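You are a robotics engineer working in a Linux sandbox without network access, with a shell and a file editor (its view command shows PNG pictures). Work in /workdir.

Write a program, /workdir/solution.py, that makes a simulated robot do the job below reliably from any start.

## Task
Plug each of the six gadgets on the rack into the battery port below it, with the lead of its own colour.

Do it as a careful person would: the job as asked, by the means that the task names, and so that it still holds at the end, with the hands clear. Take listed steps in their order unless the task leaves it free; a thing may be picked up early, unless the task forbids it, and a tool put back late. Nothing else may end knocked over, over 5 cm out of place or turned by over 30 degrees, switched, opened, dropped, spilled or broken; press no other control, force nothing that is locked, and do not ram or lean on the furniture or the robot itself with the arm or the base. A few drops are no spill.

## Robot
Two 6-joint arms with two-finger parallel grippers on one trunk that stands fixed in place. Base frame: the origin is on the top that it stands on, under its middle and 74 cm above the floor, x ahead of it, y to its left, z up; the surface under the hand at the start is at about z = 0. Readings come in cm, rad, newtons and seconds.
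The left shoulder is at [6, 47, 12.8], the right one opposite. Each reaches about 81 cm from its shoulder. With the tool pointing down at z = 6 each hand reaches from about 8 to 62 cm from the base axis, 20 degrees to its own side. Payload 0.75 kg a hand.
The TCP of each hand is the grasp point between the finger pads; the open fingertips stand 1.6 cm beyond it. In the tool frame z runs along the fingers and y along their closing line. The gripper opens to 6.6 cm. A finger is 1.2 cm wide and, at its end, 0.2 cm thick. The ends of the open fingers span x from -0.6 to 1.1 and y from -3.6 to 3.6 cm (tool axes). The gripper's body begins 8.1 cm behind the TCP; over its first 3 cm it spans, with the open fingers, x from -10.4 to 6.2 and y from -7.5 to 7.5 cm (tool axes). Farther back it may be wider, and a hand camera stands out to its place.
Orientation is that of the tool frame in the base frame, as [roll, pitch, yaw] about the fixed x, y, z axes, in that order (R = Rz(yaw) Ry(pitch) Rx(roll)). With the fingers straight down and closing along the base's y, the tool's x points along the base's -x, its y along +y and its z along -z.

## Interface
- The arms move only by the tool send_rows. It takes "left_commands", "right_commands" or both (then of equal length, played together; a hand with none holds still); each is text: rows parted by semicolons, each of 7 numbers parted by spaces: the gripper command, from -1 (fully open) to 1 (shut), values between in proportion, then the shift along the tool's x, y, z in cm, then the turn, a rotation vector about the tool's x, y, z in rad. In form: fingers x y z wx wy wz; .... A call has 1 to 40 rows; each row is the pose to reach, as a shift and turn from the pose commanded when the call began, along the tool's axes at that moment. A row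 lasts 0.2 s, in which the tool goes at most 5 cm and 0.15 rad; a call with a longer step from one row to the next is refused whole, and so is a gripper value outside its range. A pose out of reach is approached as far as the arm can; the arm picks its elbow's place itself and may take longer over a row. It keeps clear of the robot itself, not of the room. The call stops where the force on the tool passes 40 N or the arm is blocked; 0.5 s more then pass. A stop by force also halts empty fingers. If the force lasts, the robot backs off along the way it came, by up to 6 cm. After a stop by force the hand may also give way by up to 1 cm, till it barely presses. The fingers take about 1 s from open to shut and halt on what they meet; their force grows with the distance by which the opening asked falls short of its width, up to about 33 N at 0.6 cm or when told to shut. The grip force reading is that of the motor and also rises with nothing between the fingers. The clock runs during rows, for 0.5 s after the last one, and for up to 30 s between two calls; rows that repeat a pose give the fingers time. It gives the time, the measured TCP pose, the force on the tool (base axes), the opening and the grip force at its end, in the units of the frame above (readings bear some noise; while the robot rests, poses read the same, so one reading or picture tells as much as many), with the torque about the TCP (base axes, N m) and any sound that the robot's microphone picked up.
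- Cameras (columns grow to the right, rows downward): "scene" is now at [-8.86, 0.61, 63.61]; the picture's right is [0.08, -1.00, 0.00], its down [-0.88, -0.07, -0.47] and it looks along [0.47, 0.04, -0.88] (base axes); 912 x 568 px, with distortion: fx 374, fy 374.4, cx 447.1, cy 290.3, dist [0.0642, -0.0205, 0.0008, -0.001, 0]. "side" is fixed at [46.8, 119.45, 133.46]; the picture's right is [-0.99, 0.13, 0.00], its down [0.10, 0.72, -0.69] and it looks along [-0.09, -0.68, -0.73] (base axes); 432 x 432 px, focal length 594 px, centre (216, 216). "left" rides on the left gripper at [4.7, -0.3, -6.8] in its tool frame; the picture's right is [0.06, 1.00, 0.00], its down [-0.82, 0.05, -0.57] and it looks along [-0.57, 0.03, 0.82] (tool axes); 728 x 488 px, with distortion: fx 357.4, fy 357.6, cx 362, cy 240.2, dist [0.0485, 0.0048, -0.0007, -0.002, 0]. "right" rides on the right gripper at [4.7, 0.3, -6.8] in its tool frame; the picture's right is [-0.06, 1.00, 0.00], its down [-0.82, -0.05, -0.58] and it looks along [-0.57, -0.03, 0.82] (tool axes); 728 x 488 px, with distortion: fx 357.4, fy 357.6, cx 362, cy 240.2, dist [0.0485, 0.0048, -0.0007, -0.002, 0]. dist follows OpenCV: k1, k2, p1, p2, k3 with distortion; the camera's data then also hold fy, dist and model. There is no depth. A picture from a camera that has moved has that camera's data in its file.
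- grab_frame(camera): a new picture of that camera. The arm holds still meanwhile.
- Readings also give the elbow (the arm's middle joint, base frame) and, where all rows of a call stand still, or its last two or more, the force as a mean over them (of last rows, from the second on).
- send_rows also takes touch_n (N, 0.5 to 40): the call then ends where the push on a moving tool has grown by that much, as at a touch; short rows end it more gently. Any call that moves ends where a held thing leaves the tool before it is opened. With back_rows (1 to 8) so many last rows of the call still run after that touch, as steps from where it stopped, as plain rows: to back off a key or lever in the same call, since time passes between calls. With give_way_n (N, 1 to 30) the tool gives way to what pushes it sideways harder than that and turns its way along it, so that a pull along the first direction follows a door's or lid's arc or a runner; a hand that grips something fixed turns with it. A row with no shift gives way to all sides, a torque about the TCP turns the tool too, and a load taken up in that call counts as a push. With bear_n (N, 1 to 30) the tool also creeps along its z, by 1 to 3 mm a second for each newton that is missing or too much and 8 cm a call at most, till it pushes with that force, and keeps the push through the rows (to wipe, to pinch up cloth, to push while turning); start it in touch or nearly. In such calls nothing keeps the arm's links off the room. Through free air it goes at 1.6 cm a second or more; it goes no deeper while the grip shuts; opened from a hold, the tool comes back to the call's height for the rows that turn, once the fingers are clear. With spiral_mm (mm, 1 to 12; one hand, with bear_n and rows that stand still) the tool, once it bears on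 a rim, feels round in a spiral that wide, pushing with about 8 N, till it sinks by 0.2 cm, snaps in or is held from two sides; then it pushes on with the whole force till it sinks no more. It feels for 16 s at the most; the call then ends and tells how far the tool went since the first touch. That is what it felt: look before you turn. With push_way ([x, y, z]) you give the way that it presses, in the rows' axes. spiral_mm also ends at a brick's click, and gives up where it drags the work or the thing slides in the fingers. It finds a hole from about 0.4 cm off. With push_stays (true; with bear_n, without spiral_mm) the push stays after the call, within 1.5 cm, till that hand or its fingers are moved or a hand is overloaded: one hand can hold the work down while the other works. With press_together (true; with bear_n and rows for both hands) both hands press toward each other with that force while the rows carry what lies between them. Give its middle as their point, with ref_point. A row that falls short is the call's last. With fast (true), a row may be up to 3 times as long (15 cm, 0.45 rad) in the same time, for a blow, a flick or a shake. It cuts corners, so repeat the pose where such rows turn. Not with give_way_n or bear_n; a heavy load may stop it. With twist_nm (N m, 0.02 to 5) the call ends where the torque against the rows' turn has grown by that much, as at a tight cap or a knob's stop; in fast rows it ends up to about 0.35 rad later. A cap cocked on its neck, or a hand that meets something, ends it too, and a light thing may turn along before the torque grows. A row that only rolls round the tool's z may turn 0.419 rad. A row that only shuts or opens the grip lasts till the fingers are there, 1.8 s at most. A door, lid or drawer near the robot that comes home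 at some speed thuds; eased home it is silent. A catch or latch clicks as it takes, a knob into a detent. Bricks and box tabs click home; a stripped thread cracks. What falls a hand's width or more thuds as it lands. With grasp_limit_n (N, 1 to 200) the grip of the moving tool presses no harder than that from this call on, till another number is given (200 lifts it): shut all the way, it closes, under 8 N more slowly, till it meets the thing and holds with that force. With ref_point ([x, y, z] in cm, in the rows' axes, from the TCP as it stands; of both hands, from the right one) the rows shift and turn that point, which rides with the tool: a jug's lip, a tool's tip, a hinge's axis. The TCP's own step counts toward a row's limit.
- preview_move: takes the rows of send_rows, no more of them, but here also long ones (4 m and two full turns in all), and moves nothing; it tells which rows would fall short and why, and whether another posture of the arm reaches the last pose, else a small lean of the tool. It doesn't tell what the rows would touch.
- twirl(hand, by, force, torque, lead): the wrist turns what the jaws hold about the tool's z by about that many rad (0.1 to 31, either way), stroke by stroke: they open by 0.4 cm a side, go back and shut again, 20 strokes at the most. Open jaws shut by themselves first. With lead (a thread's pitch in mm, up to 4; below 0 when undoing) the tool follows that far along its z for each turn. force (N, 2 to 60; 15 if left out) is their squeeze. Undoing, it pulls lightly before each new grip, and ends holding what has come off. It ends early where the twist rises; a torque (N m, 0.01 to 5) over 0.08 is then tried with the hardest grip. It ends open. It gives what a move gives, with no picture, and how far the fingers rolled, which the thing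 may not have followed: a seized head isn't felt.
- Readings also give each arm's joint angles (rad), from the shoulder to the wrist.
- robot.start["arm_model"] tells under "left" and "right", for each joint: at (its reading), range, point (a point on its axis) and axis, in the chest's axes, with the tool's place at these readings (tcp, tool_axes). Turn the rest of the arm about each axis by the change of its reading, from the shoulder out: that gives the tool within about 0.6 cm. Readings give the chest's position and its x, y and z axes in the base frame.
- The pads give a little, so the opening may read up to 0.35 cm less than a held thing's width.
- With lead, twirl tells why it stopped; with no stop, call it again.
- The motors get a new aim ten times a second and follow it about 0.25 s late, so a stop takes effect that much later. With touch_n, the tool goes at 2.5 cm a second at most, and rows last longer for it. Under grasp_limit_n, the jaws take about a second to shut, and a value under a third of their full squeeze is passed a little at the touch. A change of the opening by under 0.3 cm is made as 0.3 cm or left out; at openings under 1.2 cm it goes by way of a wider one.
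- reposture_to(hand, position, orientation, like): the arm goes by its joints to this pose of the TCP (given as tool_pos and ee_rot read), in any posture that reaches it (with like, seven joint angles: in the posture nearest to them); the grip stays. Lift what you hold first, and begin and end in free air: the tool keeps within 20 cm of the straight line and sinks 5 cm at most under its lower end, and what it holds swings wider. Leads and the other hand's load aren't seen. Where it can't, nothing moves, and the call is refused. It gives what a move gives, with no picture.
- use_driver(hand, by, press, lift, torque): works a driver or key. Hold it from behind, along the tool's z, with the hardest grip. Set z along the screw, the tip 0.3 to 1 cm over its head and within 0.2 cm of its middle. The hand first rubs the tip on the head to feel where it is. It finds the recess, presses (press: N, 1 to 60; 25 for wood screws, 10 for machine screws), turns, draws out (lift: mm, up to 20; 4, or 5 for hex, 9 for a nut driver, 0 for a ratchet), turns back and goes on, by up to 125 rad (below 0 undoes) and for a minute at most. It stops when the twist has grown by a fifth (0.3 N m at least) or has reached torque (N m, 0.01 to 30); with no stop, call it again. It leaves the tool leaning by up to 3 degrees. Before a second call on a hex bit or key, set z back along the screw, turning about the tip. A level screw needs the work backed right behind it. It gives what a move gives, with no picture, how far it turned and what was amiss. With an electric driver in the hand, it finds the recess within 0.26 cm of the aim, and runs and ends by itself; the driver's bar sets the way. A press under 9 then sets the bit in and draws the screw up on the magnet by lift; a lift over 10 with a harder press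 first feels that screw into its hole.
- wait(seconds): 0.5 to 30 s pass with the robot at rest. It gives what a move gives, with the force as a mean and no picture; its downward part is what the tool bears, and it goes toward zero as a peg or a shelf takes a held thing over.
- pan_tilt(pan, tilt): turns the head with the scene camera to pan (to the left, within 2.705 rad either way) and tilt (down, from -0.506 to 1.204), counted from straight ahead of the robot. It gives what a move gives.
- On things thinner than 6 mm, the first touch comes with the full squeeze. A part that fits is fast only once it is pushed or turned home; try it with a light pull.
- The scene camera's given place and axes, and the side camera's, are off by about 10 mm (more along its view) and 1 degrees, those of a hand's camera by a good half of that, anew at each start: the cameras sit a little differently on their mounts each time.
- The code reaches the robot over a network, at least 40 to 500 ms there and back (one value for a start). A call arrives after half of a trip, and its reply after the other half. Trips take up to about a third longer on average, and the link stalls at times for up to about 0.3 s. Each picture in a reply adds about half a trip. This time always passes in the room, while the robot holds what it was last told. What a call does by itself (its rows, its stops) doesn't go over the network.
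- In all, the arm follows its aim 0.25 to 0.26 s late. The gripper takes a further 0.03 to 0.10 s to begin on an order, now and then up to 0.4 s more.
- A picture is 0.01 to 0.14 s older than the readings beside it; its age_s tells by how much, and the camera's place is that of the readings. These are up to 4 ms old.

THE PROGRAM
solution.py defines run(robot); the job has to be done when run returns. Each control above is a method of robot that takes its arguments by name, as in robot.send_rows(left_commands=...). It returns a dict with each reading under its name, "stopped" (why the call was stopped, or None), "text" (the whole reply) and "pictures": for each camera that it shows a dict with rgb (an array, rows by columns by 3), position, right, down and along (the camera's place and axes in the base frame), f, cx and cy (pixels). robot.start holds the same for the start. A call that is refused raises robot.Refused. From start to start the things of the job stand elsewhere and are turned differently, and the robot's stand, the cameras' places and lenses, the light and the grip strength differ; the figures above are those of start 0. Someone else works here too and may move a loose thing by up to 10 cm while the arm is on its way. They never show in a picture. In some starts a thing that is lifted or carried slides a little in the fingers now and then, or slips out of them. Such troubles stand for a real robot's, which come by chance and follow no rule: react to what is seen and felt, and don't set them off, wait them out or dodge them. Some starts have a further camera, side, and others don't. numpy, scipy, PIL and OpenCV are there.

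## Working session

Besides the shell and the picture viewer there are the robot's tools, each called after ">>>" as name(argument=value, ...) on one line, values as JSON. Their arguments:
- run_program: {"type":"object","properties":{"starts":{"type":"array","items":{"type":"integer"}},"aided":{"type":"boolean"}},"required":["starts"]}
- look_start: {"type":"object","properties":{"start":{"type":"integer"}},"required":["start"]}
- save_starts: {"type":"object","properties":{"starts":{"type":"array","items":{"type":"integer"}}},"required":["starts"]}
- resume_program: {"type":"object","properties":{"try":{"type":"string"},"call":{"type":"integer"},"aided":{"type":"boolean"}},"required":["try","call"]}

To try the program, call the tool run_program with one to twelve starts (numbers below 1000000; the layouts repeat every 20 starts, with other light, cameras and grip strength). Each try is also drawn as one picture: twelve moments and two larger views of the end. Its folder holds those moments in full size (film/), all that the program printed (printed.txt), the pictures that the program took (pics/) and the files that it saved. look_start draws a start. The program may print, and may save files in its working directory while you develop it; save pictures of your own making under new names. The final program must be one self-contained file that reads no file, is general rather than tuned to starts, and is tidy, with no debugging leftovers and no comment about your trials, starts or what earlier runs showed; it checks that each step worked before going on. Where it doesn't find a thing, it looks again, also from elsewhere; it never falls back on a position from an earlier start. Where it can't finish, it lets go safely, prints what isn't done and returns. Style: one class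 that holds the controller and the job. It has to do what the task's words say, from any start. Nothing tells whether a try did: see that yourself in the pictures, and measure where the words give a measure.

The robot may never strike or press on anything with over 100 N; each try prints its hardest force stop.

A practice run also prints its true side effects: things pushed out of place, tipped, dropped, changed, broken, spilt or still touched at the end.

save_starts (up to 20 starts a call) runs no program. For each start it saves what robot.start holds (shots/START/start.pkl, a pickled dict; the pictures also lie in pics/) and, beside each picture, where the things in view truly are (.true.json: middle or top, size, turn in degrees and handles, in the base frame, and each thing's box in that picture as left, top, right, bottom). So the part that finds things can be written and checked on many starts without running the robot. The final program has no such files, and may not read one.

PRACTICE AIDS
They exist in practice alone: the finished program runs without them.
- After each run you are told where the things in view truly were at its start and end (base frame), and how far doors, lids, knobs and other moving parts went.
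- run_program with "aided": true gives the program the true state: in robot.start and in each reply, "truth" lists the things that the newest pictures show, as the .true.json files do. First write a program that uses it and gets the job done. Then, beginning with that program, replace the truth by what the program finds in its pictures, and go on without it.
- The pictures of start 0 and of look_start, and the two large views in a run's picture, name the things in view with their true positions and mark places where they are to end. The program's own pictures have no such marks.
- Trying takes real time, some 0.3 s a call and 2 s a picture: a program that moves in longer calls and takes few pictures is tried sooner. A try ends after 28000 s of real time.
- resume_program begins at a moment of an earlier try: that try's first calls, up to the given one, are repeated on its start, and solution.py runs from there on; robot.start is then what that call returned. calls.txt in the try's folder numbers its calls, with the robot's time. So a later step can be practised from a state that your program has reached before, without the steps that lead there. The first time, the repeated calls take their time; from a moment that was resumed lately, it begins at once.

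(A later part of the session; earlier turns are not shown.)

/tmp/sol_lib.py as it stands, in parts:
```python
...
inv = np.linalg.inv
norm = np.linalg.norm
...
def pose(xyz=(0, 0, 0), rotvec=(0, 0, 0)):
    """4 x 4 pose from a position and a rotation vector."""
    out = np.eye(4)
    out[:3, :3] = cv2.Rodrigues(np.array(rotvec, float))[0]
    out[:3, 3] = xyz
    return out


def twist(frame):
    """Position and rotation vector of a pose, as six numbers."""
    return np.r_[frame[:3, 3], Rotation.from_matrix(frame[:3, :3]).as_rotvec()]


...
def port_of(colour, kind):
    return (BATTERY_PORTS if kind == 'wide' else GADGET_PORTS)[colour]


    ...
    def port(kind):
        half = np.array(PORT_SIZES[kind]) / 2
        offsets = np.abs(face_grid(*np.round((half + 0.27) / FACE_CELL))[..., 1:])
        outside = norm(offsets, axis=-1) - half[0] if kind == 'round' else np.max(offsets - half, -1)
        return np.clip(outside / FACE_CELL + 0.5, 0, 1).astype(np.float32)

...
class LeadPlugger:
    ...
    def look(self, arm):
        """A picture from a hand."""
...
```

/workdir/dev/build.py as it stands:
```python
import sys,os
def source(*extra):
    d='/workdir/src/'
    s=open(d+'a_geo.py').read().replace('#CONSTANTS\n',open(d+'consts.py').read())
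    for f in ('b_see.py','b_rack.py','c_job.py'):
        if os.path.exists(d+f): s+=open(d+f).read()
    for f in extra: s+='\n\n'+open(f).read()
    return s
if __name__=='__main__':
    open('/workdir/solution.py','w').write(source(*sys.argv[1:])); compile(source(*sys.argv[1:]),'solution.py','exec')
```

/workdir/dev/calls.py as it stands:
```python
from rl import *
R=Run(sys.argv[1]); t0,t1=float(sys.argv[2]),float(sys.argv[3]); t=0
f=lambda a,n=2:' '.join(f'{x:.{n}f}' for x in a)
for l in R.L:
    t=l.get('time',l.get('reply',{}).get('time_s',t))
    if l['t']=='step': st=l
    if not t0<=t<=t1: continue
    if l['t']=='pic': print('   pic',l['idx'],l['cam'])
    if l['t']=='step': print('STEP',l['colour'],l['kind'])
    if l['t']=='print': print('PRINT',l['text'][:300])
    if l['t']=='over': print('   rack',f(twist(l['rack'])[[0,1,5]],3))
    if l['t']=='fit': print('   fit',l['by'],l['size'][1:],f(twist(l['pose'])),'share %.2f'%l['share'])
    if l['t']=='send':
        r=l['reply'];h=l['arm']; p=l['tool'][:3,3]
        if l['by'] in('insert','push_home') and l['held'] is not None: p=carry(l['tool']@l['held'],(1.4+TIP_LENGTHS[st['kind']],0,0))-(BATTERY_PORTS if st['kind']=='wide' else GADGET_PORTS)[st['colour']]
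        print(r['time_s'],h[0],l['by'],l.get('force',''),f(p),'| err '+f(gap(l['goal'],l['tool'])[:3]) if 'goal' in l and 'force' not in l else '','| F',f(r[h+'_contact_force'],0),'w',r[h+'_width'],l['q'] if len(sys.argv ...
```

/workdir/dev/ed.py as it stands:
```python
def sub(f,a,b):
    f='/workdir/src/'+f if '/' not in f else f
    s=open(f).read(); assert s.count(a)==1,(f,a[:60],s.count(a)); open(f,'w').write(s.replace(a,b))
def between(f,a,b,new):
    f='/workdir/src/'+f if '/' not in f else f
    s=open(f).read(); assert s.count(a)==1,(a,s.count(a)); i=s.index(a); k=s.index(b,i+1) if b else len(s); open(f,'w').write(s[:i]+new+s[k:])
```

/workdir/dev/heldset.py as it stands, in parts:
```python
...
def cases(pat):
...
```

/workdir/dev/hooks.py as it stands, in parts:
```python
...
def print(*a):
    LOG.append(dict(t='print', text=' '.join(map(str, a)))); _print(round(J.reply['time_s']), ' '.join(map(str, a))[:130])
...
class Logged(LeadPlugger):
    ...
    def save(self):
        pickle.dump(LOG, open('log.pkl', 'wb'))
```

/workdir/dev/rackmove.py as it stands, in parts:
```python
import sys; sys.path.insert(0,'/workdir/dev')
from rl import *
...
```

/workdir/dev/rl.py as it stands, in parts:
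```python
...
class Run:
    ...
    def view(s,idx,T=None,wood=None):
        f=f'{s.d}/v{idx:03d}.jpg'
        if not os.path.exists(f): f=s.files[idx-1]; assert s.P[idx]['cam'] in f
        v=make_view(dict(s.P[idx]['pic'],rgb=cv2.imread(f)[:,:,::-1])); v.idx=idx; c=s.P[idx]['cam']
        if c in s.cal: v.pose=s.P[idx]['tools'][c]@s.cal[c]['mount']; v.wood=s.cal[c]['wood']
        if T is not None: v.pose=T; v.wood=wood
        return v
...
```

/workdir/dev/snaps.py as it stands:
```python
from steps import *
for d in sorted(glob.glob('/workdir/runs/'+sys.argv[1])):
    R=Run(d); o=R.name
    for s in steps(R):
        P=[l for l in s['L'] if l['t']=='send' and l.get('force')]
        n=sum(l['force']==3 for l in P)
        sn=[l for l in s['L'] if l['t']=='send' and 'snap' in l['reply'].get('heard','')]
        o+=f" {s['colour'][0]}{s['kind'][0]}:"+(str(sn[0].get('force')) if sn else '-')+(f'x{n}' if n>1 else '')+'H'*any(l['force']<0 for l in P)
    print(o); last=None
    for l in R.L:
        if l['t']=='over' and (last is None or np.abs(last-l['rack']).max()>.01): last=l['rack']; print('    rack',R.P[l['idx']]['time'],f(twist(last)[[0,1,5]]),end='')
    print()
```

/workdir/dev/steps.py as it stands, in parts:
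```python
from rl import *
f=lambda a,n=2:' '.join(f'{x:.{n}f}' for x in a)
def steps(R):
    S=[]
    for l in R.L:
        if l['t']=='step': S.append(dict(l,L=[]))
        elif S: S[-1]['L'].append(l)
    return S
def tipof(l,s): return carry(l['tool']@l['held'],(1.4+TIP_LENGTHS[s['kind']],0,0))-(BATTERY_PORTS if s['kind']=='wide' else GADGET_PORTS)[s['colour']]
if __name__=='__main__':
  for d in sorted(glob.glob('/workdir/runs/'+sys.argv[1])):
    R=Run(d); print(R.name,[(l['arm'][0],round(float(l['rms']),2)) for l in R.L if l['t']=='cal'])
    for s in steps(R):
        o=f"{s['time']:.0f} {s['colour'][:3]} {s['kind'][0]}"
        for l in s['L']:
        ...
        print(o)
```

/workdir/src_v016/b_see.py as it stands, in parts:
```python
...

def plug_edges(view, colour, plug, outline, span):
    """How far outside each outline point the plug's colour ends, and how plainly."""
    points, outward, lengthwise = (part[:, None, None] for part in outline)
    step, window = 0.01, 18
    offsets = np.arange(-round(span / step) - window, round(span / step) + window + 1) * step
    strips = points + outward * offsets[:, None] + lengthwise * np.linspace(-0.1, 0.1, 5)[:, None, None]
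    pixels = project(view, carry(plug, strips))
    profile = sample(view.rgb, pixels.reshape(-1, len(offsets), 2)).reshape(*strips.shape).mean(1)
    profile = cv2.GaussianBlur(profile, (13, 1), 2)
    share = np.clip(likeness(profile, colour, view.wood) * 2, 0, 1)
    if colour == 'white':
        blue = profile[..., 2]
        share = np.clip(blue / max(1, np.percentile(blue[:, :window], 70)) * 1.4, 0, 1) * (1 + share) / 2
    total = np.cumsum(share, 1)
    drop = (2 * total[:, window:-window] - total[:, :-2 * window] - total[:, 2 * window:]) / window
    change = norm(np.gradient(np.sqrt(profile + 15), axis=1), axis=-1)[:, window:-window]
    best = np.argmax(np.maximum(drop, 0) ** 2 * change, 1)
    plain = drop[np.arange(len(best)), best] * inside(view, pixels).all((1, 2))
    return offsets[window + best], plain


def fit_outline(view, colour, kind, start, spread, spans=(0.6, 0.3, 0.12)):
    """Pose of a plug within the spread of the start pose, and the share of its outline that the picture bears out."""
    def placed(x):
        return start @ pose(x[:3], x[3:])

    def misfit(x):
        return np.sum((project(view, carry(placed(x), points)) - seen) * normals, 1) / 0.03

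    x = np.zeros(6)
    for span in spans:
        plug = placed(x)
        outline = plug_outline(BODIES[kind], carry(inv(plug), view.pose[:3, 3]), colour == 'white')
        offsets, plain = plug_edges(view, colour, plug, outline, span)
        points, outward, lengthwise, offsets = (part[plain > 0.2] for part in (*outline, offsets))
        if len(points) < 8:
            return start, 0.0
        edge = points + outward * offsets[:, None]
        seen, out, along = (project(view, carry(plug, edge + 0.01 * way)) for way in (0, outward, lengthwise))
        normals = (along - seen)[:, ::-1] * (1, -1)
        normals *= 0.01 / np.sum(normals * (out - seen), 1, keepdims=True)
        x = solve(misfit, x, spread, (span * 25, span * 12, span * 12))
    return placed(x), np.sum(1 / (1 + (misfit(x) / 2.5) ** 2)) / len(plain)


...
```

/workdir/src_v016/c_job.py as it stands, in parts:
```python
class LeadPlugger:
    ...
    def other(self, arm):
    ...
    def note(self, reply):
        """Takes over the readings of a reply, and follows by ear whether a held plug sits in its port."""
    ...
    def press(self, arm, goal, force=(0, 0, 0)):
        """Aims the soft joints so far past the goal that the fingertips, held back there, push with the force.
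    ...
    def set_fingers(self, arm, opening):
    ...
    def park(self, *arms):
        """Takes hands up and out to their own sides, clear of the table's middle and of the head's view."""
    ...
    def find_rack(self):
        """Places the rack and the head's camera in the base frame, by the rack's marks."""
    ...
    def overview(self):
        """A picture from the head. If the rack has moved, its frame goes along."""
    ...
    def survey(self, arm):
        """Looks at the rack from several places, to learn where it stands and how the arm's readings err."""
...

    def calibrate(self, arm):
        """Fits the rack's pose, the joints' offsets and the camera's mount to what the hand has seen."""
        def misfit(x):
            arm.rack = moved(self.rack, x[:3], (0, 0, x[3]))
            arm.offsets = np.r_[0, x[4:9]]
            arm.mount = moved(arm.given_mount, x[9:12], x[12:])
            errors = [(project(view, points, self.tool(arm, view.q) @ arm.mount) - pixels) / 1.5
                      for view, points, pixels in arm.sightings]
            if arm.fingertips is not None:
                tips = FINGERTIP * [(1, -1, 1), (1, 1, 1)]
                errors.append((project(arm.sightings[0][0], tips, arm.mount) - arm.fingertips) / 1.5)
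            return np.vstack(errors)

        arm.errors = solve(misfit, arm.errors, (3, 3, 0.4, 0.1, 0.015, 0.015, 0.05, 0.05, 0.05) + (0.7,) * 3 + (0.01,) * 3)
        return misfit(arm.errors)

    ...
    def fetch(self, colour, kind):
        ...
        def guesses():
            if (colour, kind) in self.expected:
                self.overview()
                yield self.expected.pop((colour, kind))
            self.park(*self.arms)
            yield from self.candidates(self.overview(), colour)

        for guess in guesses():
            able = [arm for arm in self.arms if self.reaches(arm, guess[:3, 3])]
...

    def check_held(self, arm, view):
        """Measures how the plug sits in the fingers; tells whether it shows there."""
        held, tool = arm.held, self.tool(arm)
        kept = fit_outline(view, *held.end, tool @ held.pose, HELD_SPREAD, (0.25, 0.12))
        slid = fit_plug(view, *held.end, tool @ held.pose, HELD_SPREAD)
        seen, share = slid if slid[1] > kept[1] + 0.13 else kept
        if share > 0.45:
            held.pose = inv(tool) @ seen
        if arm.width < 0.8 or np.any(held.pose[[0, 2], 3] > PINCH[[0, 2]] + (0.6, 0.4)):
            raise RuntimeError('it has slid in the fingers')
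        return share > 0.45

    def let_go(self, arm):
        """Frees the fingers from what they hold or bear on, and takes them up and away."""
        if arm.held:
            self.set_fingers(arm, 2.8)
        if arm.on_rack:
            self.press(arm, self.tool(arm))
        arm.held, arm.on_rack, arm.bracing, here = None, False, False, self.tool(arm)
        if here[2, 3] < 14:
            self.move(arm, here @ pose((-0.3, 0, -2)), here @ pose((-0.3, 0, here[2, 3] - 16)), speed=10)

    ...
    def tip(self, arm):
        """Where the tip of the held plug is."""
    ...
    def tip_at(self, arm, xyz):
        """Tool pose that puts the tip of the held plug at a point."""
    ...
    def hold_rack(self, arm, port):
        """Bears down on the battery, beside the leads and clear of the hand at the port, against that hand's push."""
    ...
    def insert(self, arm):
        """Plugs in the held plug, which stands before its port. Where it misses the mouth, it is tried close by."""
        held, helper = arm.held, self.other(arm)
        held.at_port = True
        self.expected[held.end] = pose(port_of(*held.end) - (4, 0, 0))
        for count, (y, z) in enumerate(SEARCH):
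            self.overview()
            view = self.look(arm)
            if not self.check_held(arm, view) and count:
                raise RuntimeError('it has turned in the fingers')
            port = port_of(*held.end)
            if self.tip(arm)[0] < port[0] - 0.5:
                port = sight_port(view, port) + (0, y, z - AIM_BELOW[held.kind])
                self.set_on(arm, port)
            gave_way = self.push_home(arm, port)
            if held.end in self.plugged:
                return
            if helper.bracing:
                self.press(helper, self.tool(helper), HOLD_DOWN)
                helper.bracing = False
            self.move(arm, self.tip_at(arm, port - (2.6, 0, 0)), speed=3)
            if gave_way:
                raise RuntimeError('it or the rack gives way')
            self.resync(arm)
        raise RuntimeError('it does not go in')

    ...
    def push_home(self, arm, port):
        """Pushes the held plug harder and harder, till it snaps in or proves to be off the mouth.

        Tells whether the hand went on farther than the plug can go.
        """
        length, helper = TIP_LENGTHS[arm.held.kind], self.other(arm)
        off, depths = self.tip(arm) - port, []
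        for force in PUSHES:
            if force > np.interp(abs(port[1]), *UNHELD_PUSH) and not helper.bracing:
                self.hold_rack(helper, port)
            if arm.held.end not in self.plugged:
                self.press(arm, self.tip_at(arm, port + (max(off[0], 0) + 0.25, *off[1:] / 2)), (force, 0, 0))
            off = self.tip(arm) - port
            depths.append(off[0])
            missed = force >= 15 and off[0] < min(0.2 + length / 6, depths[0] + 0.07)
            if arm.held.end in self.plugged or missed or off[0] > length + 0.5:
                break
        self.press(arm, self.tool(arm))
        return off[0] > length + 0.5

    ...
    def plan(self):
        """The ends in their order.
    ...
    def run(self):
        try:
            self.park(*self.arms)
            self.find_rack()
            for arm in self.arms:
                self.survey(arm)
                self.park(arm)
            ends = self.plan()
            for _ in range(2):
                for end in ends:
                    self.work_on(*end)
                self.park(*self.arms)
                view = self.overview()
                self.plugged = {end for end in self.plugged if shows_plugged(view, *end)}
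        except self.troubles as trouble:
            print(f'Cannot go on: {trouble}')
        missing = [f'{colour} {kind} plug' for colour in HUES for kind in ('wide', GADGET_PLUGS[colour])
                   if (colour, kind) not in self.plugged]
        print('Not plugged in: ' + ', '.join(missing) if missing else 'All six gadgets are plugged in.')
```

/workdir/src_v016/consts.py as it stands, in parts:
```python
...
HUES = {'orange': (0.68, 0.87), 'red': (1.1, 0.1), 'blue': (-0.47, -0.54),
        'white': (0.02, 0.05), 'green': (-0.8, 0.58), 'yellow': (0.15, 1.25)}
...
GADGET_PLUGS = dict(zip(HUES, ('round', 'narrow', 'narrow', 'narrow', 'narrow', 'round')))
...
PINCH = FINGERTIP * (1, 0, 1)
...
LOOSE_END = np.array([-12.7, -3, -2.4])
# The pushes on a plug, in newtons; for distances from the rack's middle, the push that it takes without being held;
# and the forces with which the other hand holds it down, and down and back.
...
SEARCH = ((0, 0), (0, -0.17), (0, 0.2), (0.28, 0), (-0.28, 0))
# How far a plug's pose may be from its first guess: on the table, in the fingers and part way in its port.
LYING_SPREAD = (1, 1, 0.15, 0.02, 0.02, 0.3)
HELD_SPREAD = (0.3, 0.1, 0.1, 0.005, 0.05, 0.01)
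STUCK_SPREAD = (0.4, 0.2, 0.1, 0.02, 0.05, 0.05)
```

```bash
cd /workdir && python3 dev/calls.py 016_start77 900 1010 | cut -c1-140 | grep -v "pic.*scene"; python3 dev/snaps.py '016*'
```

```text
902.0 l push_home 3 0.17 0.10 -0.03  | F -4 1 2 w 1.58   
905.0 l push_home 8 0.36 0.15 -0.05  | F -10 -0 0 w 1.58   
909.6 r hold_rack  1.77 1.66 8.94 | err -0.21 0.04 0.00 | F 2 1 3 w 0.37   
911.6 r hold_rack  1.96 1.73 7.76 | err -0.02 0.10 0.33 | F -2 -2 8 w 0.35   
914.3 r hold_rack -0.24 1.98 1.77 7.75  | F 4 5 21 w 0.35   
917.5 r hold_rack -8 1.64 1.88 7.76  | F 8 0 19 w 0.45   
920.2 l push_home 12 0.42 0.17 -0.02  | F -15 3 -3 w 1.58   
924.0 l push_home 15 0.47 0.19 -0.02  | F -17 2 -2 w 1.58   
927.7 l push_home 18 0.56 0.20 -0.02  | F -17 -0 -5 w 1.58   
931.3 l push_home 21 0.78 0.10 -0.00  | F -1 0 4 w 1.58   stopped in row 13 (left hand): the arm was blocked; the commanded pose
934.0 r hold_rack -0.24 1.59 1.79 7.75  | F 1 2 9 w 0.35   
937.1 r hold_rack -8 1.10 1.92 7.77  | F 7 -2 16 w 0.45   
941.4 l push_home 24 0.82 0.11 -0.01  | F 1 -2 3 w 1.58   stopped in row 17 (left hand): the arm was blocked; the commanded pose
944.2 r hold_rack -0.24 1.04 1.82 7.76  | F 4 5 11 w 0.35   
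947.4 r hold_rack -8 0.31 1.90 7.75  | F 3 -4 14 w 0.45   
951.4 l push_home 27 0.89 0.12 -0.01  | F -1 0 3 w 1.58   stopped in row 16 (left hand): the arm was blocked; the commanded pose
953.0 r let_go 0.0 0.37 1.97 7.92  | F 1 1 -4 w 0.37   
955.2 r let_go  -0.59 0.40 16.83 | err 0.19 0.02 1.06 | F 1 1 -4 w 0.37   
958.8 r hold_rack  2.03 1.51 9.11 | err 0.05 -0.12 0.18 | F 1 0 3 w 0.37   
960.8 r hold_rack  2.11 1.83 7.78 | err 0.13 0.20 0.34 | F -0 0 9 w 0.35   
963.6 r hold_rack -0.24 2.12 1.84 7.76  | F 1 0 19 w 0.35   
966.8 r hold_rack -8 1.78 1.88 7.75  | F 9 2 20 w 0.45   
970.9 l push_home 30 0.91 0.13 -0.00  | F 0 -2 4 w 1.58   stopped in row 16 (left hand): the arm was blocked; the commanded pose
972.5 l push_home 0.0 0.92 0.14 0.01  | F 2 -2 -3 w 1.58   
975.1 l insert  -0.35 0.29 0.18 | err 2.37 0.22 0.23 | F 22 -23 -18 w 1.58   
   rack 36.668 -6.823 0.054
   pic 98 left
   fit check_held (1.7, 1.2) -2.77 18.54 3.04 -0.02 0.10 0.01 share 0.88
   fit check_held (1.7, 1.2) -2.76 18.54 3.03 -0.02 0.10 0.01 share 0.88
   fit check_held (1.7, 1.2) -2.77 18.54 3.06 -0.02 0.12 0.00 share 0.88
982.9 l push_home 3 -0.43 0.18 -0.22  | F -10 4 5 w 1.58  snap 
984.7 l push_home 0.0 -0.42 0.16 -0.21  | F 1 -2 -1 w 1.58   
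986.3 r let_go 0.0 1.69 2.06 7.96  | F 2 1 -4 w 0.37   
988.5 r let_go  0.52 0.50 16.76 | err 0.17 0.07 1.04 | F 1 1 -4 w 0.37   
992.0 r park  -8.14 -40.47 24.25 | err -0.17 -0.24 0.21 | F 0 0 -3 w 0.37   
994.6 l let_go  -2.96 18.38 4.22  | F 1 -0 -2 w 2.78   
997.0 l let_go  -6.56 18.24 15.29 | err -0.00 -0.09 -0.14 | F 1 -2 -4 w 2.78   
STEP orange round
   rack 36.063 -6.756 0.079
1000.6 l hover  -14.49 15.22 12.61 | err -0.30 -0.08 -0.04 | F -0 -1 3 w 6.58   
   pic 100 left
   fit hover (1.3, 1.2) 2.00 18.30 9.00 0.00 0.00 0.00 share 0.00
   fit hover (1.3, 1.2) -11.90 14.11 0.47 0.01 -0.00 -0.49 share 0.91
   fit hover (1.3, 1.2) -3.14 19.35 0.61 0.00 -0.01 3.06 share 0.33
   fit hover (1.3, 1.2) -15.50 15.38 0.60 0.00 -0.00 2.69 share 0.28
   fit hover (1.3, 1.2) -11.76 21.51 0.60 0.00 0.00 -0.45 share 0.28
   fit hover (1.3, 1.2) -15.35 23.14 0.60 -0.00 0.00 2.78 share 0.28
1004.5 l pick  -12.28 14.22 3.97 | err 0.03 -0.10 0.11 | F -0 -2 2 w 2.37   
   pic 101 left
   fit pick (1.3, 1.2) -12.20 14.11 0.53 -0.01 0.01 -0.49 share 0.94
1007.2 l pick  -12.26 14.21 2.44 | err -0.00 0.07 -0.03 | F 0 -2 2 w 2.37   
1008.7 l pick  -12.26 14.23 1.80 | err -0.00 0.09 -0.16 | F -0 3 2 w 2.37   
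016_54 rw:18H yw:18H yr:18H gw:15H gn:18H ww:18 wn:15 bw:18 bn:12 rn:12 ow:18H or:15H
    rack 62.3 34.62 -3.04 0.05
016_60 rw:21H yw:18H yr:15H gw:18H gn:12 ww:21H wn:12 bw:15 bn:15 rn:12 ow:18H or:18H
    rack 58.9 35.35 -1.17 -0.03
016_61 rw:18H yw:15H yr:18H gw:18H gn:15H ww:-H ww:21H wn:12x3 bw:15 bn:15x2 rn:12 ow:18H or:15H
    rack 62.5 29.36 3.55 0.02    rack 805.0 29.17 3.24 0.03
016_62 yw:- yw:21H yr:15H gw:21H gn:15H ww:18 wn:12x2 bw:15 bn:12 rw:15H rn:15H ow:15H or:12H
    rack 58.2 35.38 -11.33 0.06
016_64 yw:18H yr:12H gw:18H gn:15H ww:15 wn:15 bw:21H bn:12 rw:15H rn:18H ow:21H or:15H
    rack 67.3 30.84 -2.80 -0.01
016_66 rw:15H yw:12H yr:15H gw:18H gn:12 ww:18 wn:15 bw:15 bn:12 rn:12 ow:18H or:18H
    rack 58.9 27.27 8.96 0.02
016_71 yw:18H yr:18H gw:15H gn:12 ww:18 wn:21H bw:18 bn:15 rw:15H rn:18H ow:- ow:15H or:18H
    rack 63.1 26.00 -4.86 -0.07
016_72 rw:15H yw:18H yr:15H gw:18H gn:12 ww:15 wn:15 bw:15 bn:12 rn:12 ow:18H or:15H
    rack 58.0 34.65 -2.57 0.03
016_73 yw:18H yr:21H gw:21H gn:12 ww:18 wn:-x3H wn:12 bw:18 bn:18 rw:15H rn:21H ow:18H or:12H
    rack 56.8 37.65 -9.27 0.01
016_75 yw:15H yr:15H gw:18H gn:12x2H ww:15 wn:18 bw:18 bn:12 rw:15H rn:12 ow:18H or:15H
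    rack 61.4 29.74 -10.19 -0.11
016_77 yw:18H yr:12H gw:18H gn:12 ww:15 wn:12 bw:15 bn:15 rw:12 rn:12 ow:3x2H or:12H
    rack 74.4 36.67 -6.82 0.05    rack 997.0 36.06 -6.76 0.08
016_78 rw:21H yw:18H yr:15H gw:-x5H gw:15H gn:15H ww:21H wn:12 bw:12 bn:12x2 rn:12 ow:18H or:18H
    rack 77.7 34.91 -2.21 0.02
```

```bash
cd /workdir && python3 dev/calls.py 016_start61 585 660 | cut -c1-140 | grep -v "pic.*scene"
```

```text
587.1 l hold_rack  1.99 14.16 9.12 | err 0.01 0.04 0.18 | F 1 -2 3 w 0.38   
588.9 l hold_rack  1.98 14.07 7.75 | err 0.00 -0.05 0.32 | F -1 1 10 w 0.38   
591.3 l hold_rack -0.24 2.01 14.05 7.75  | F -2 2 20 w 0.38   
594.0 l hold_rack -8 1.82 14.03 7.73  | F 4 2 20 w 0.48   
598.1 r push_home 21 0.66 -0.02 0.09  | F -0 1 -4 w 1.6   stopped in row 17 (right hand): the arm was blocked; the commanded pos
600.6 l hold_rack -0.24 1.80 14.01 7.73  | F -2 1 16 w 0.38   
603.4 l hold_rack -8 1.34 13.91 7.74  | F 9 -2 16 w 0.48   
607.2 r push_home 24 0.70 0.01 0.27  | F 0 2 0 w 1.6   stopped in row 16 (right hand): the arm was blocked; the commanded pos
609.7 l hold_rack -0.24 1.31 13.87 7.73  | F 3 -3 16 w 0.38   
612.4 l hold_rack -8 0.99 13.82 7.73  | F 6 2 14 w 0.48   
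616.2 r push_home 27 0.72 0.00 0.27  | F 1 2 1 w 1.6   stopped in row 16 (right hand): the arm was blocked; the commanded pos
617.5 l let_go 0.0 0.93 13.72 7.82  | F 1 -2 -4 w 0.38   
619.5 l let_go  -0.28 15.46 16.73 | err 0.13 0.13 1.00 | F 1 -0 -5 w 0.38   
622.7 l hold_rack  2.16 14.25 8.98 | err 0.18 0.13 0.05 | F -2 1 0 w 0.38   
624.4 l hold_rack  2.04 13.94 7.74 | err 0.06 -0.18 0.31 | F 2 -1 6 w 0.38   
626.9 l hold_rack -0.24 2.04 13.95 7.74  | F 1 -2 20 w 0.38   
629.6 l hold_rack -8 1.85 13.96 7.74  | F 10 -1 20 w 0.48   
633.4 r push_home 30 0.72 0.01 0.27  | F 2 3 1 w 1.6   stopped in row 16 (right hand): the arm was blocked; the commanded pos
634.7 r push_home 0.0 0.72 0.01 0.28  | F 4 9 -3 w 1.6   
636.8 r insert  0.46 -0.34 0.36  | F -4 -9 -1 w 1.6   stopped in row 7 (right hand): the force on the tool passed its limit 
PRINT white wide plug: stopped in row 7 (right hand): the force on the tool passed its limit at 40 N (the readings are from after the stop);
638.1 l let_go 0.0 1.83 13.89 7.87  | F 0 -1 -4 w 0.38   
640.0 l let_go  0.56 15.50 16.51 | err 0.15 -0.05 0.81 | F -0 0 -5 w 0.38   
641.3 r let_go  -1.94 -3.28 4.73  | F -1 -6 -0 w 2.82   
643.4 r let_go  -4.18 -3.36 16.72 | err 0.21 0.18 0.99 | F 1 2 -4 w 2.82   
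STEP white wide
   rack 29.361 3.547 0.024
647.9 r park  -1.03 -50.87 23.84 | err -0.19 0.08 -0.11 | F -4 -0 -4 w 2.82   
651.8 l hover  -5.66 -3.42 13.49 | err -0.17 -0.42 0.84 | F 1 -2 3 w 6.59   
   pic 64 left
   fit hover (1.7, 1.2) -1.94 -3.34 2.98 -0.06 0.18 0.04 share 0.63
   fit hover (1.7, 1.2) -8.92 -1.88 0.73 -0.00 -0.02 2.81 share 0.36
   fit hover (1.4, 1.2) -8.91 -2.02 0.63 -0.00 -0.02 2.81 share 0.43
   fit hover (1.7, 1.2) -5.72 -2.48 0.60 0.01 0.00 -0.10 share 0.45
   fit hover (1.7, 1.2) -5.72 -2.49 0.59 0.01 -0.00 -0.10 share 0.45
   fit hover (1.4, 1.2) -5.73 -2.63 0.60 0.01 -0.00 -0.10 share 0.46
655.9 l pick  -2.57 -3.42 6.39 | err -0.17 -0.07 -0.02 | F 1 -2 2 w 2.82   
   pic 65 left
   fit pick (1.7, 1.2) -1.76 -3.40 2.98 -0.06 0.20 0.01 share 0.71
   fit pick (1.7, 1.2) -1.78 -3.41 3.02 -0.05 0.22 0.02 share 0.70
657.9 l pick  -1.58 -3.25 4.89 | err 0.24 0.16 -0.07 | F 1 -1 2 w 2.82   
659.2 l pick  -1.94 -3.50 4.37 | err -0.13 -0.09 -0.08 | F 1 -3 3 w 2.82   
```

```bash
cd /workdir && cat > /tmp/e.py <<'E'
import sys; sys.path.insert(0,'/workdir/dev')
from ed import *
sub('b_see.py','''def plug_edges(view, colour, plug, outline, span):
    """How far outside each outline point the plug's colour ends, and how plainly."""
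''','''def plug_edges(view, colour, plug, outline, span, surely_there=False):
    """How far outside each outline point the plug's colour ends, and how plainly.

    A white plug may stand against the pale battery, so where it surely is, any change in brightness counts.
    """
''')
sub('b_see.py',"""    change = norm(np.gradient(""","""    if colour == 'white' and surely_there:
        ratio = (profile[:, window + 6:6 - window] + 15) / (profile[:, window - 6:-6 - window] + 15)
        drop = np.maximum(drop, np.minimum(0.7, norm(np.log(ratio), axis=-1) * 2.4))
    change = norm(np.gradient(""")
sub('b_see.py',"spans=(0.6, 0.3, 0.12)):","spans=(0.6, 0.3, 0.12), surely_there=False):")
sub('b_see.py',"plug_edges(view, colour, plug, outline, span)\n","plug_edges(view, colour, plug, outline, span, surely_there)\n")
sub('consts.py',"""# How far a plug's pose may be from its first guess: on the table, in the fingers and part way in its port.
""","""# How far a plug's pose may be from its first guess: on the table, held, slid in the fingers and part way in its port.
""")
sub('consts.py',"STUCK_SPREAD = (0.4, 0.2, 0.1, 0.02, 0.05, 0.05)\n","SLID_SPREAD = (0.3, 0.1, 0.2, 0.005, 0.3, 0.01)\nSTUCK_SPREAD = (0.4, 0.2, 0.1, 0.02, 0.05, 0.05)\n")
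between('c_job.py',"    def check_held(","    def let_go(",'''    def check_held(self, arm, view):
        """Measures how the plug sits in the fingers; tells whether it shows there. It must not have slid far."""
        def fit(pitch, spread, spans):
            seen, share = fit_outline(view, *held.end, tool @ held.pose @ pose(rotvec=(0, pitch, 0)), spread, spans, True)
            return inv(tool) @ seen, share

        held, tool = arm.held, self.tool(arm)
        kept = fit(0, HELD_SPREAD, (0.25, 0.12))
        slid = max(fit(0, HELD_SPREAD, (0.6, 0.3, 0.12)),
                   *(fit(pitch, SLID_SPREAD, (0.3, 0.12, 0.12)) for pitch in (0, -0.35, -0.7)), key=lambda one: one[1])
        turned = abs(twist(inv(held.pose) @ slid[0])[4]) > 0.25
        seen, share = slid if slid[1] > kept[1] + (0.05 if turned else 0.13) else kept
        if share > 0.6:
            held.pose = seen
        if arm.width < 0.8 or turned and held.pose is slid[0] or np.any((held.pose[:3, 3] - PINCH)[::2] > (0.6, 0.4)):
            raise RuntimeError('it has slid in the fingers')
        return share > 0.6

''')
E
python3 /tmp/e.py; cat > /tmp/q2.py <<'E'
import sys; sys.path.insert(0,'/workdir/dev')
from heldset import *
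class F(LeadPlugger):
    def __init__(s): pass
    def tool(s,arm): return arm.T
J=F(); n=0
for c in cases('014*,015*,016*'):
    v=c.R.view(*c.v); h0=inv(c.tool)@c.start; n+=1
    arm=SimpleNamespace(T=c.tool,width=1.5,held=SimpleNamespace(end=(c.colour,c.kind),pose=h0))
    try: r=J.check_held(arm,v)
    except RuntimeError as e: r='RAISE'
    d=twist(inv(h0)@arm.held.pose); t=c.truth and c.truth['tilt']-90
    if r!=True or t and abs(t)>9 or norm(d[:3])>.35: print(c.R.name,c.i,c.colour,c.kind,c.by,t,r,d)
print(n)
E
python3 /tmp/q2.py; grep -n "" runs/016_start61/calls.txt | sed -n '1,3p;300,312p' | cut -c1-150
```

```text
014_31 72 blue narrow pick -24 RAISE [ 0.1  -0.03  0.38  0.    0.4  -0.  ]
014_31 74 blue narrow connect -10 True [-0.37  0.1   0.38  0.    0.15 -0.  ]
015_44 48 green narrow insert 20 RAISE [-0.36 -0.01 -0.12 -0.   -0.32  0.  ]
015_44 50 green narrow insert 15 True [ 0.27 -0.01 -0.22 -0.   -0.1   0.01]
015_44 52 green narrow insert -2 RAISE [ 0.29 -0.06 -0.53  0.    0.41 -0.01]
015_44 54 green narrow insert 19 RAISE [-0.3   0.   -0.12 -0.   -0.37  0.  ]
015_44 62 green narrow insert 11 True [-0.21 -0.    0.02 -0.   -0.11  0.01]
015_52 36 yellow wide insert None RAISE [-0.62 -0.   -0.27 -0.    0.14  0.  ]
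015_53 26 yellow wide insert None RAISE [-1.25  0.04  0.45  0.    0.71 -0.  ]
015_53 28 yellow wide insert None RAISE [-1.21  0.03  0.42  0.    0.7   0.  ]
015_53 30 yellow wide insert None RAISE [-1.22  0.03  0.42  0.    0.71  0.  ]
015_53 32 yellow wide insert None RAISE [-1.2   0.02  0.4   0.    0.71  0.  ]
015_54 36 yellow wide insert None RAISE [-0.78 -0.01 -0.48 -0.    0.34  0.  ]
016_62 24 yellow wide lay_lead None RAISE [ 0.11  0.   -1.03 -0.   -0.29 -0.  ]
016_73 58 white narrow connect 27 RAISE [ 0.08 -0.01 -0.32 -0.   -0.47  0.  ]
016_73 60 white narrow insert 48 RAISE [-0.16  0.01 -0.17 -0.   -0.68  0.01]
016_73 62 white narrow insert 45 RAISE [-0.   -0.01 -0.14 -0.   -0.61  0.01]
016_78 50 green wide lay_lead 34 RAISE [ 0.08  0.   -0.5   0.   -0.63 -0.  ]
016_78 52 green wide insert 29 True [ 0.05 -0.   -0.11  0.   -0.08 -0.  ]
016_78 54 green wide insert 25 True [ 0.02  0.   -0.05  0.   -0.05  0.  ]
016_78 56 green wide insert 22 RAISE [-0.01  0.01 -0.13 -0.   -0.38  0.  ]
016_78 58 green wide insert 22 True [-0.01  0.01  0.    0.   -0.01 -0.  ]
861
1:1 2.1 s send_rows
2:2 3.0 s reposture_to
3:3 6.2 s send_rows
300:300 603.4 s send_rows
301:301 607.2 s send_rows
302:302 609.7 s send_rows
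303:303 612.4 s send_rows
304:304 616.2 s send_rows
305:305 617.5 s send_rows
306:306 619.5 s send_rows
307:307 620.4 s reposture_to
308:308 622.7 s send_rows
309:309 624.4 s send_rows
310:310 626.9 s send_rows
311:311 629.6 s send_rows
312:312 633.4 s send_rows
```

```bash
cd /workdir && cat > /tmp/e.py <<'E'
import sys; sys.path.insert(0,'/workdir/dev')
from ed import *
sub('c_job.py',"""        if arm.width < 0.8 or turned and held.pose is slid[0] or np.any((held.pose[:3, 3] - PINCH)[::2] > (0.6, 0.4)):
""","""        back, _, down = held.pose[:3, 3] - PINCH
        if arm.width < 0.8 or back > 0.6 or down > 0.4 or not -0.03 < np.arcsin(held.pose[2, 0]) < 0.55:
""")
E
python3 /tmp/e.py; cat > dev/resume.py <<'E'
def restore(robot, run, t):
    L = pickle.load(open(f'/workdir/runs/{run}/log.pkl', 'rb'))
    global J
    J = Logged.__new__(Logged); J.robot = robot; J.troubles = RuntimeError, robot.Refused; J.plugged = set(); J.expected = {}; J.arms = []
    for name, side in (('left', 1), ('right', -1)):
        c = next(l for l in L if l['t'] == 'cal' and l['arm'] == name)
        J.arms.append(SimpleNamespace(name=name, side=side, chain=c['chain'], q=None, offsets=c['offsets'], rack=c['rack'], mount=c['mount'], wood=c['wood'], opening=6.6, held=None, on_rack=False, bracing=False, aim_known=True))
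        J.rack = c['scene']
    J.note(robot.start)
    for l in L:
        if l['t'] == 'step': st = l
        if l['t'] == 'port': J.port = l['port']
        if l['t'] == 'send':
            if l['reply']['time_s'] > t + .05: break
            a = J.arms[l['arm'] == 'right']; a.aim = l['aims'][-1]
            a.held = None if l['held'] is None else SimpleNamespace(end=(st['colour'], st['kind']), colour=st['colour'], kind=st['kind'], at_port=True, source=l['tool'], pose=l['held'])
            a.on_rack = l['by'] == 'hold_rack'; a.opening = 0 if a.held else .3 if a.on_rack else a.width
            if l['reply']['stopped']:
                for b in J.arms: b.aim = pose(l['reply'][b.name + '_tool_pos'], Rotation.from_euler('xyz', l['reply'][b.name + '_ee_rot']).as_rotvec())
    return J
E
cat > dev/t5.py <<'E'
def run(robot):
    t = robot.start['time_s']
    J = restore(robot, '016_start61' if t < 800 else '016_start77', t)
    arm = next(a for a in J.arms if a.held); port = J.port
    J.hold_rack(J.other(arm), port)
    for f in ((12,0,0),(12,0,-5),(12,0,5),(12,0,-5),(12,0,0),(15,0,-5),(15,0,-8),(15,-5,0),(15,5,0),(15,0,0),(18,0,-5),(21,0,-5),(24,0,-7)):
        off = J.tip(arm) - port
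        if not J.other(arm).bracing: J.hold_rack(J.other(arm), port)
        J.press(arm, J.tip_at(arm, port + (off[0] + .25, *off[1:] / 2)), f)
        print(f, J.tip(arm) - port_of(*arm.held.end), twist(J.tool(arm) @ arm.held.pose)[3:], J.reply[arm.name + '_contact_force'], J.reply.get('heard'), bool(J.reply['stopped']))
        if J.plugged: break
E
python3 dev/build.py dev/hooks.py dev/resume.py dev/t5.py; grep -n " 941.4\| 931.3" runs/016_start77/calls.txt; python3 dev/calls.py 016_start61 555 586 | cut -c1-140 | grep -v "pic.*scene"
```

```text
410:410 931.3 s send_rows
413:413 941.4 s send_rows
560.9 r lay_lead  -4.74 -3.06 4.41 | err -0.13 -0.05 0.02 | F 0 1 3 w 1.6   
   rack 29.361 3.547 0.024
   pic 62 right
   fit check_held (1.7, 1.2) -4.63 -3.05 3.07 0.00 -0.04 -0.00 share 0.96
   fit check_held (1.7, 1.2) -4.63 -3.04 3.07 0.00 -0.03 -0.00 share 0.96
563.9 r set_on  -3.43 -3.21 4.14 | err 0.03 -0.17 -0.16 | F -3 -9 -0 w 1.6   
565.1 r set_on  -2.83 -3.01 4.27 | err 0.13 0.03 -0.03 | F -4 -8 -1 w 1.6   
566.2 r set_on  -2.65 -3.04 4.28 | err -0.04 -0.00 -0.03 | F 3 9 -2 w 1.6   
567.3 r set_on  -2.34 -2.97 4.33 | err -0.03 0.07 0.02 | F -2 -6 -3 w 1.6   
569.8 r push_home 3 0.12 -0.04 0.01  | F -2 2 -3 w 1.6   
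572.5 r push_home 8 0.27 -0.03 -0.01  | F -9 -3 -5 w 1.6   
576.2 r push_home 12 0.37 -0.05 0.10  | F -12 5 3 w 1.6   
579.7 r push_home 15 0.47 -0.05 0.10  | F -10 4 1 w 1.6   
582.7 r push_home 18 0.63 -0.01 0.07  | F 0 1 -2 w 1.6   stopped in row 12 (right hand): the arm was blocked; the commanded pos
```

>>> resume_program(try="016_start61", call=301, aided=true)

```text
start 61: the program ran to its end; ended at 684 s after 26 calls; force stops 0; side effects: charge rack is still touched; charge white lead a is still touched; picture: runs/017_start61/film.png
truly, at the start (base frame, cm): orange lead middle [25.0, 34.4, 0.9]; orange wide plug middle [38.7, 33.4, 1.2], turned -99.0 degrees; orange round plug middle [30.8, 31.8, 1.2], turned -99.0 degrees; red lead middle [25.8, -32.0, 0.9]; red wide plug middle [39.5, -30.3, 1.2], turned -87.0 degrees; red narrow plug middle [31.9, -33.4, 1.2], turned -87.0 degrees; blue lead middle [26.8, 46.5, 0.9]; blue wide plug middle [40.6, 45.5, 1.2], turned -99.0 degrees; blue narrow plug middle [32.5, 43.9, 1.2], turned -99.0 degrees; white lead middle [26.1, -38.0, 0.9]; white wide plug middle [39.8, -36.4, 1.2], turned -87.0 degrees; white narrow plug middle [32.2, -39.5, 1.2], turned -87.0 degrees; green lead middle [25.9, 40.5, 0.9]; green wide plug middle [39.6, 39.4, 1.2], turned -99.0 degrees; green narrow plug middle [31.6, 37.8, 1.2], turned -99.0 degrees; yellow lead middle [25.5, -25.9, 0.9]
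truly, at the end (base frame, cm): orange lead middle [25.0, 34.4, 0.9]; orange wide plug middle [38.7, 33.4, 1.2], turned -99.0 degrees; orange round plug middle [30.8, 31.8, 1.2], turned -99.0 degrees; red lead middle [15.6, 16.8, 0.7]; red wide plug middle [29.9, 14.9, 3.0], turned -92.0 degrees; red narrow plug middle [17.7, 10.5, 0.6], turned -117.0 degrees; blue lead middle [26.8, 46.5, 0.9]; blue wide plug middle [40.6, 45.5, 1.2], turned -99.0 degrees; blue narrow plug middle [32.5, 43.9, 1.2], turned -99.0 degrees; white lead middle [15.6, 1.3, 1.0]; white wide plug middle [29.8, -0.1, 3.2], turned -90.0 degrees; white narrow plug middle [19.4, -2.3, 0.6], turned -94.0 degrees; green lead middle [23.5, -10.4, 3.5]; green wide plug middle [29.9, -7.3, 3.0], turned -92.0 degrees; green narrow plug middle [33.6, -7.6, 7.9], turned -86.0 degrees; yellow lead middle [23.4, -17.5, 4.1]
617 (12, 0, 0) [ 0.74 -0.06  0.34] [-0.   -0.    0.01] [-11.7, 2.8, -9.9] None False
621 (12, 0, -5) [ 0.74 -0.06  0.33] [-0.    0.01  0.01] [-11.8, 3.4, -4.6] None False
624 (12, 0, 5) [ 0.75 -0.06  0.34] [-0.  0.  0.] [-10.8, 5.3, -6.4] None False
628 (12, 0, -5) [ 0.75 -0.06  0.32] [0.   0.01 0.  ] [-9.6, 6.0, -1.3] None False
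632 (12, 0, 0) [ 0.76 -0.07  0.33] [0.   0.01 0.  ] [-12.2, 1.0, -8.1] None False
635 (15, 0, -5) [ 0.76 -0.06  0.32] [0.   0.01 0.  ] [-11.3, 2.1, -0.9] None False
639 (15, 0, -8) [ 0.77 -0.06  0.32] [0.   0.01 0.  ] [-12.8, -1.7, -3.5] None False
642 (15, -5, 0) [0.75 0.01 0.25] [0.   0.   0.01] [0.2, -0.2, -0.1] None True
659 (15, 5, 0) [ 0.77 -0.05  0.32] [0. 0. 0.] [-14.5, -3.3, -7.9] None False
663 (15, 0, 0) [ 0.77 -0.04  0.32] [0. 0. 0.] [-11.8, 1.9, -5.7] None False
666 (18, 0, -5) [0.77 0.02 0.28] [0.01 0.   0.01] [0.0, 0.5, -0.5] None True
675 (21, 0, -5) [0.77 0.02 0.28] [0.01 0.   0.01] [0.0, 1.7, -0.1] None True
684 (24, 0, -7) [0.78 0.01 0.28] [0.   0.   0.01] [1.4, 2.6, -0.1] None True
```

```bash
cd /workdir && cat > dev/t5.py <<'E'
def run(robot):
    t = robot.start['time_s']
    J = restore(robot, '016_start61' if t < 800 else '016_start77', t)
    arm = next(a for a in J.arms if a.held); port = J.port
    J.hold_rack(J.other(arm), port)
    def tr():
        J.look(arm); t = J.truth.get('%s %s plug' % arm.held.end); return t and (t['centre'], t['tilt'], t['yaw'])
    print(tr())
    for f, p in ((15,-.1),(15,.1),(15,-.2),(21,-.1),(21,-.2)):
        off = J.tip(arm) - port
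        if not J.other(arm).bracing: J.hold_rack(J.other(arm), port)
        goal = pose(port, (0, p, 0)) @ pose(-port) @ J.tip_at(arm, port + (off[0] + .25, *off[1:] / 2))
        J.press(arm, goal, (f, 0, 0))
        print(f, p, J.tip(arm) - port_of(*arm.held.end), twist(J.tool(arm) @ arm.held.pose)[4].round(2), J.reply[arm.name + '_contact_force'], J.reply.get('heard'), bool(J.reply['stopped']), tr())
        if J.plugged: break
E
python3 dev/build.py dev/hooks.py dev/resume.py dev/t5.py
```

```text
(no output)
```

>>> resume_program(try="016_start61", call=301, aided=true)

```text
start 61: the program ran to its end; ended at 619 s after 5 calls; force stops 0; side effects: charge rack is still touched; charge white lead a is still touched; picture: runs/018_start61/film.png
truly, at the start (base frame, cm): orange lead middle [25.0, 34.4, 0.9]; orange wide plug middle [38.7, 33.4, 1.2], turned -99.0 degrees; orange round plug middle [30.8, 31.8, 1.2], turned -99.0 degrees; red lead middle [25.8, -32.0, 0.9]; red wide plug middle [39.5, -30.3, 1.2], turned -87.0 degrees; red narrow plug middle [31.9, -33.4, 1.2], turned -87.0 degrees; blue lead middle [26.8, 46.5, 0.9]; blue wide plug middle [40.6, 45.5, 1.2], turned -99.0 degrees; blue narrow plug middle [32.5, 43.9, 1.2], turned -99.0 degrees; white lead middle [26.1, -38.0, 0.9]; white wide plug middle [39.8, -36.4, 1.2], turned -87.0 degrees; white narrow plug middle [32.2, -39.5, 1.2], turned -87.0 degrees; green lead middle [25.9, 40.5, 0.9]; green wide plug middle [39.6, 39.4, 1.2], turned -99.0 degrees; green narrow plug middle [31.6, 37.8, 1.2], turned -99.0 degrees; yellow lead middle [25.5, -25.9, 0.9]
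truly, at the end (base frame, cm): orange lead middle [25.0, 34.4, 0.9]; orange wide plug middle [38.7, 33.4, 1.2], turned -99.0 degrees; orange round plug middle [30.8, 31.8, 1.2], turned -99.0 degrees; red lead middle [15.6, 16.8, 0.7]; red wide plug middle [29.9, 14.9, 3.0], turned -92.0 degrees; red narrow plug middle [17.7, 10.5, 0.6], turned -117.0 degrees; blue lead middle [26.8, 46.5, 0.9]; blue wide plug middle [40.6, 45.5, 1.2], turned -99.0 degrees; blue narrow plug middle [32.5, 43.9, 1.2], turned -99.0 degrees; white lead middle [15.8, 1.3, 0.8]; white wide plug middle [29.9, -0.1, 3.0], turned -90.0 degrees; white narrow plug middle [19.4, -2.4, 0.6], turned -95.0 degrees; green lead middle [23.5, -10.4, 3.5]; green wide plug middle [29.9, -7.3, 3.0], turned -92.0 degrees; green narrow plug middle [33.6, -7.6, 7.9], turned -87.0 degrees; yellow lead middle [23.4, -17.5, 4.1]
612 ([29.7, -0.1, 3.2], 85, -90.0)
618 15 -0.1 [ 0.9  -0.05  0.36] -0.09 [-11.8, 3.7, -7.5] snap False ([29.9, -0.1, 3.0], 90, -90.0)
```

>>> resume_program(try="016_start77", call=413, aided=true)

```text
start 77: the program ran to its end; ended at 955 s after 5 calls; force stops 0; side effects: charge rack is still touched; charge orange lead a is still touched; picture: runs/019_start77/film.png
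truly, at the start (base frame, cm): orange lead middle [33.6, 23.1, 0.9]; orange wide plug middle [47.4, 23.0, 1.2], turned -95.0 degrees; orange round plug middle [39.6, 20.8, 1.2], turned -95.0 degrees; red lead middle [34.0, -41.0, 0.9]; red wide plug middle [47.7, -39.6, 1.2], turned -89.0 degrees; red narrow plug middle [40.0, -42.6, 1.2], turned -89.0 degrees; blue lead middle [34.7, 35.3, 0.9]; blue wide plug middle [48.4, 35.1, 1.2], turned -95.0 degrees; blue narrow plug middle [40.5, 33.0, 1.2], turned -95.0 degrees; white lead middle [34.1, -47.1, 0.9]; white wide plug middle [47.8, -45.7, 1.2], turned -89.0 degrees; white narrow plug middle [40.1, -48.7, 1.2], turned -89.0 degrees; green lead middle [34.2, 29.2, 0.9]; green wide plug middle [47.9, 29.1, 1.2], turned -95.0 degrees; green narrow plug middle [40.0, 26.9, 1.2], turned -95.0 degrees; yellow lead middle [33.8, -35.0, 0.9]
truly, at the end (base frame, cm): orange lead middle [19.5, 11.7, 0.7]; orange wide plug middle [33.9, 10.8, 3.0], turned -87.0 degrees; orange round plug middle [22.4, 5.8, 0.6], turned -112.0 degrees; red lead middle [27.8, 1.2, 3.7]; red wide plug middle [34.2, 4.5, 3.0], turned -89.0 degrees; red narrow plug middle [37.9, 4.7, 7.9], turned -86.0 degrees; blue lead middle [28.3, -6.4, 3.7]; blue wide plug middle [34.6, -3.1, 3.0], turned -88.0 degrees; blue narrow plug middle [38.4, -3.1, 7.9], turned -85.0 degrees; white lead middle [28.6, -13.6, 4.0]; white wide plug middle [35.0, -10.3, 3.0], turned -91.0 degrees; white narrow plug middle [38.7, -10.5, 8.1], turned -84.0 degrees; green lead middle [29.2, -21.2, 3.6]; green wide plug middle [35.5, -17.7, 3.0], turned -88.0 degrees; green narrow plug middle [39.1, -17.7, 7.9], turned -83.0 degrees; yellow lead middle [29.4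, -28.3, 4.2]
948 ([33.7, 10.8, 3.2], 85, -87.0)
954 15 -0.1 [0.95 0.16 0.03] -0.1 [-13.4, -3.3, -8.3] snap False ([33.9, 10.8, 3.0], 90, -87.0)
```

```bash
cd /workdir && cat > /tmp/e.py <<'E'
import sys; sys.path.insert(0,'/workdir/dev')
from ed import *
between('consts.py',"# The pushes on a plug","UNHELD_PUSH","""# The pushes on a plug, in newtons, each with the rad by which its nose is rocked up, as it jams where it sits askew.
PUSHES = ((3, 0), (8, 0), (12, 0), (15, 0), (18, 0), (15, 0.1), (21, 0.02), (15, -0.09), (24, 0.04), (15, 0.18), (28, 0.09))
# For distances from the rack's middle, the push that it takes unheld; and the forces with which a hand holds it.
""")
sub('c_job.py',"        for force in PUSHES:\n","        for force, rock in PUSHES:\n")
sub('c_job.py',"""                self.press(arm, self.tip_at(arm, port + (max(off[0], 0) + 0.25, *off[1:] / 2)), (force, 0, 0))
""","""                goal = pose(port, (0, -rock, 0)) @ self.tip_at(arm, (max(off[0], 0) + 0.25, *off[1:] / 2))
                self.press(arm, goal, (force, 0, 0))
""")
sub('c_job.py',"port - (2.6, 0, 0)), speed=3)","port - (2.6, 0, 0)), speed=2.5, touch_n=22)")
sub('c_job.py',"""    def calibrate(self, arm):""","""    def take_bearings(self):
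        \"\"\"Finds the rack with all three cameras, anew if that fails or the rack is moved meanwhile.\"\"\"
        for _ in range(3):
            try:
                self.park(*self.arms)
                self.find_rack()
                for arm in self.arms:
                    self.survey(arm)
                    self.park(arm)
                self.overview()
                if np.allclose(self.head.shift, np.eye(4)):
                    return
            except self.troubles as trouble:
                print(f'Finding the rack: {trouble}')
        raise RuntimeError('the rack is not found')

    def calibrate(self, arm):""")
between('c_job.py',"            self.park(*self.arms)\n            self.find_rack()\n            for arm in self.arms:\n                self.survey","            ends = self.plan()","            self.take_bearings()\n")
E
python3 /tmp/e.py; cat > dev/inject.py <<'E'
class Dropper(Logged):
    rng = None; armed = None; count = 0
    def pick(self, arm, colour, kind, plug):
        super().pick(arm, colour, kind, plug)
        if self.rng is None:
            self.rng = np.random.default_rng(int(abs(self.robot.start['left_tool_pos'][1] * 100) + self.head.view.rgb.sum() % 1000) + SEED)
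            cs = self.rng.permutation(list(HUES))
            self.todo = {(cs[0], 'wide'), (cs[1], 'wide'), (cs[2], GADGET_PLUGS[cs[2]])}
        self.armed = None
        if (colour, kind) in self.todo:
            self.todo.discard((colour, kind)); self.armed = self.rng.integers(10, 80) if kind == 'wide' else self.rng.integers(3, 13)
    def send(self, arm, aims, **o):
        if self.armed is not None and arm.held and not arm.held.at_port:
            if self.armed < len(aims):
                n, self.armed = self.armed, None
                super().send(arm, aims[:n + 1], **o); self.set_fingers(arm, 2.6); self.set_fingers(arm, 0); arm.aim_known = False
                return f'DROP at {self.tool(arm)[:3, 3].round()}'
            self.armed -= len(aims)
        return super().send(arm, aims, **o)
SEED = 0
def run(robot):
    global J
    J = Dropper(robot)
    try: J.run()
    finally: J.save()
E
python3 dev/build.py dev/hooks.py dev/inject.py
```

```text
(no output)
```

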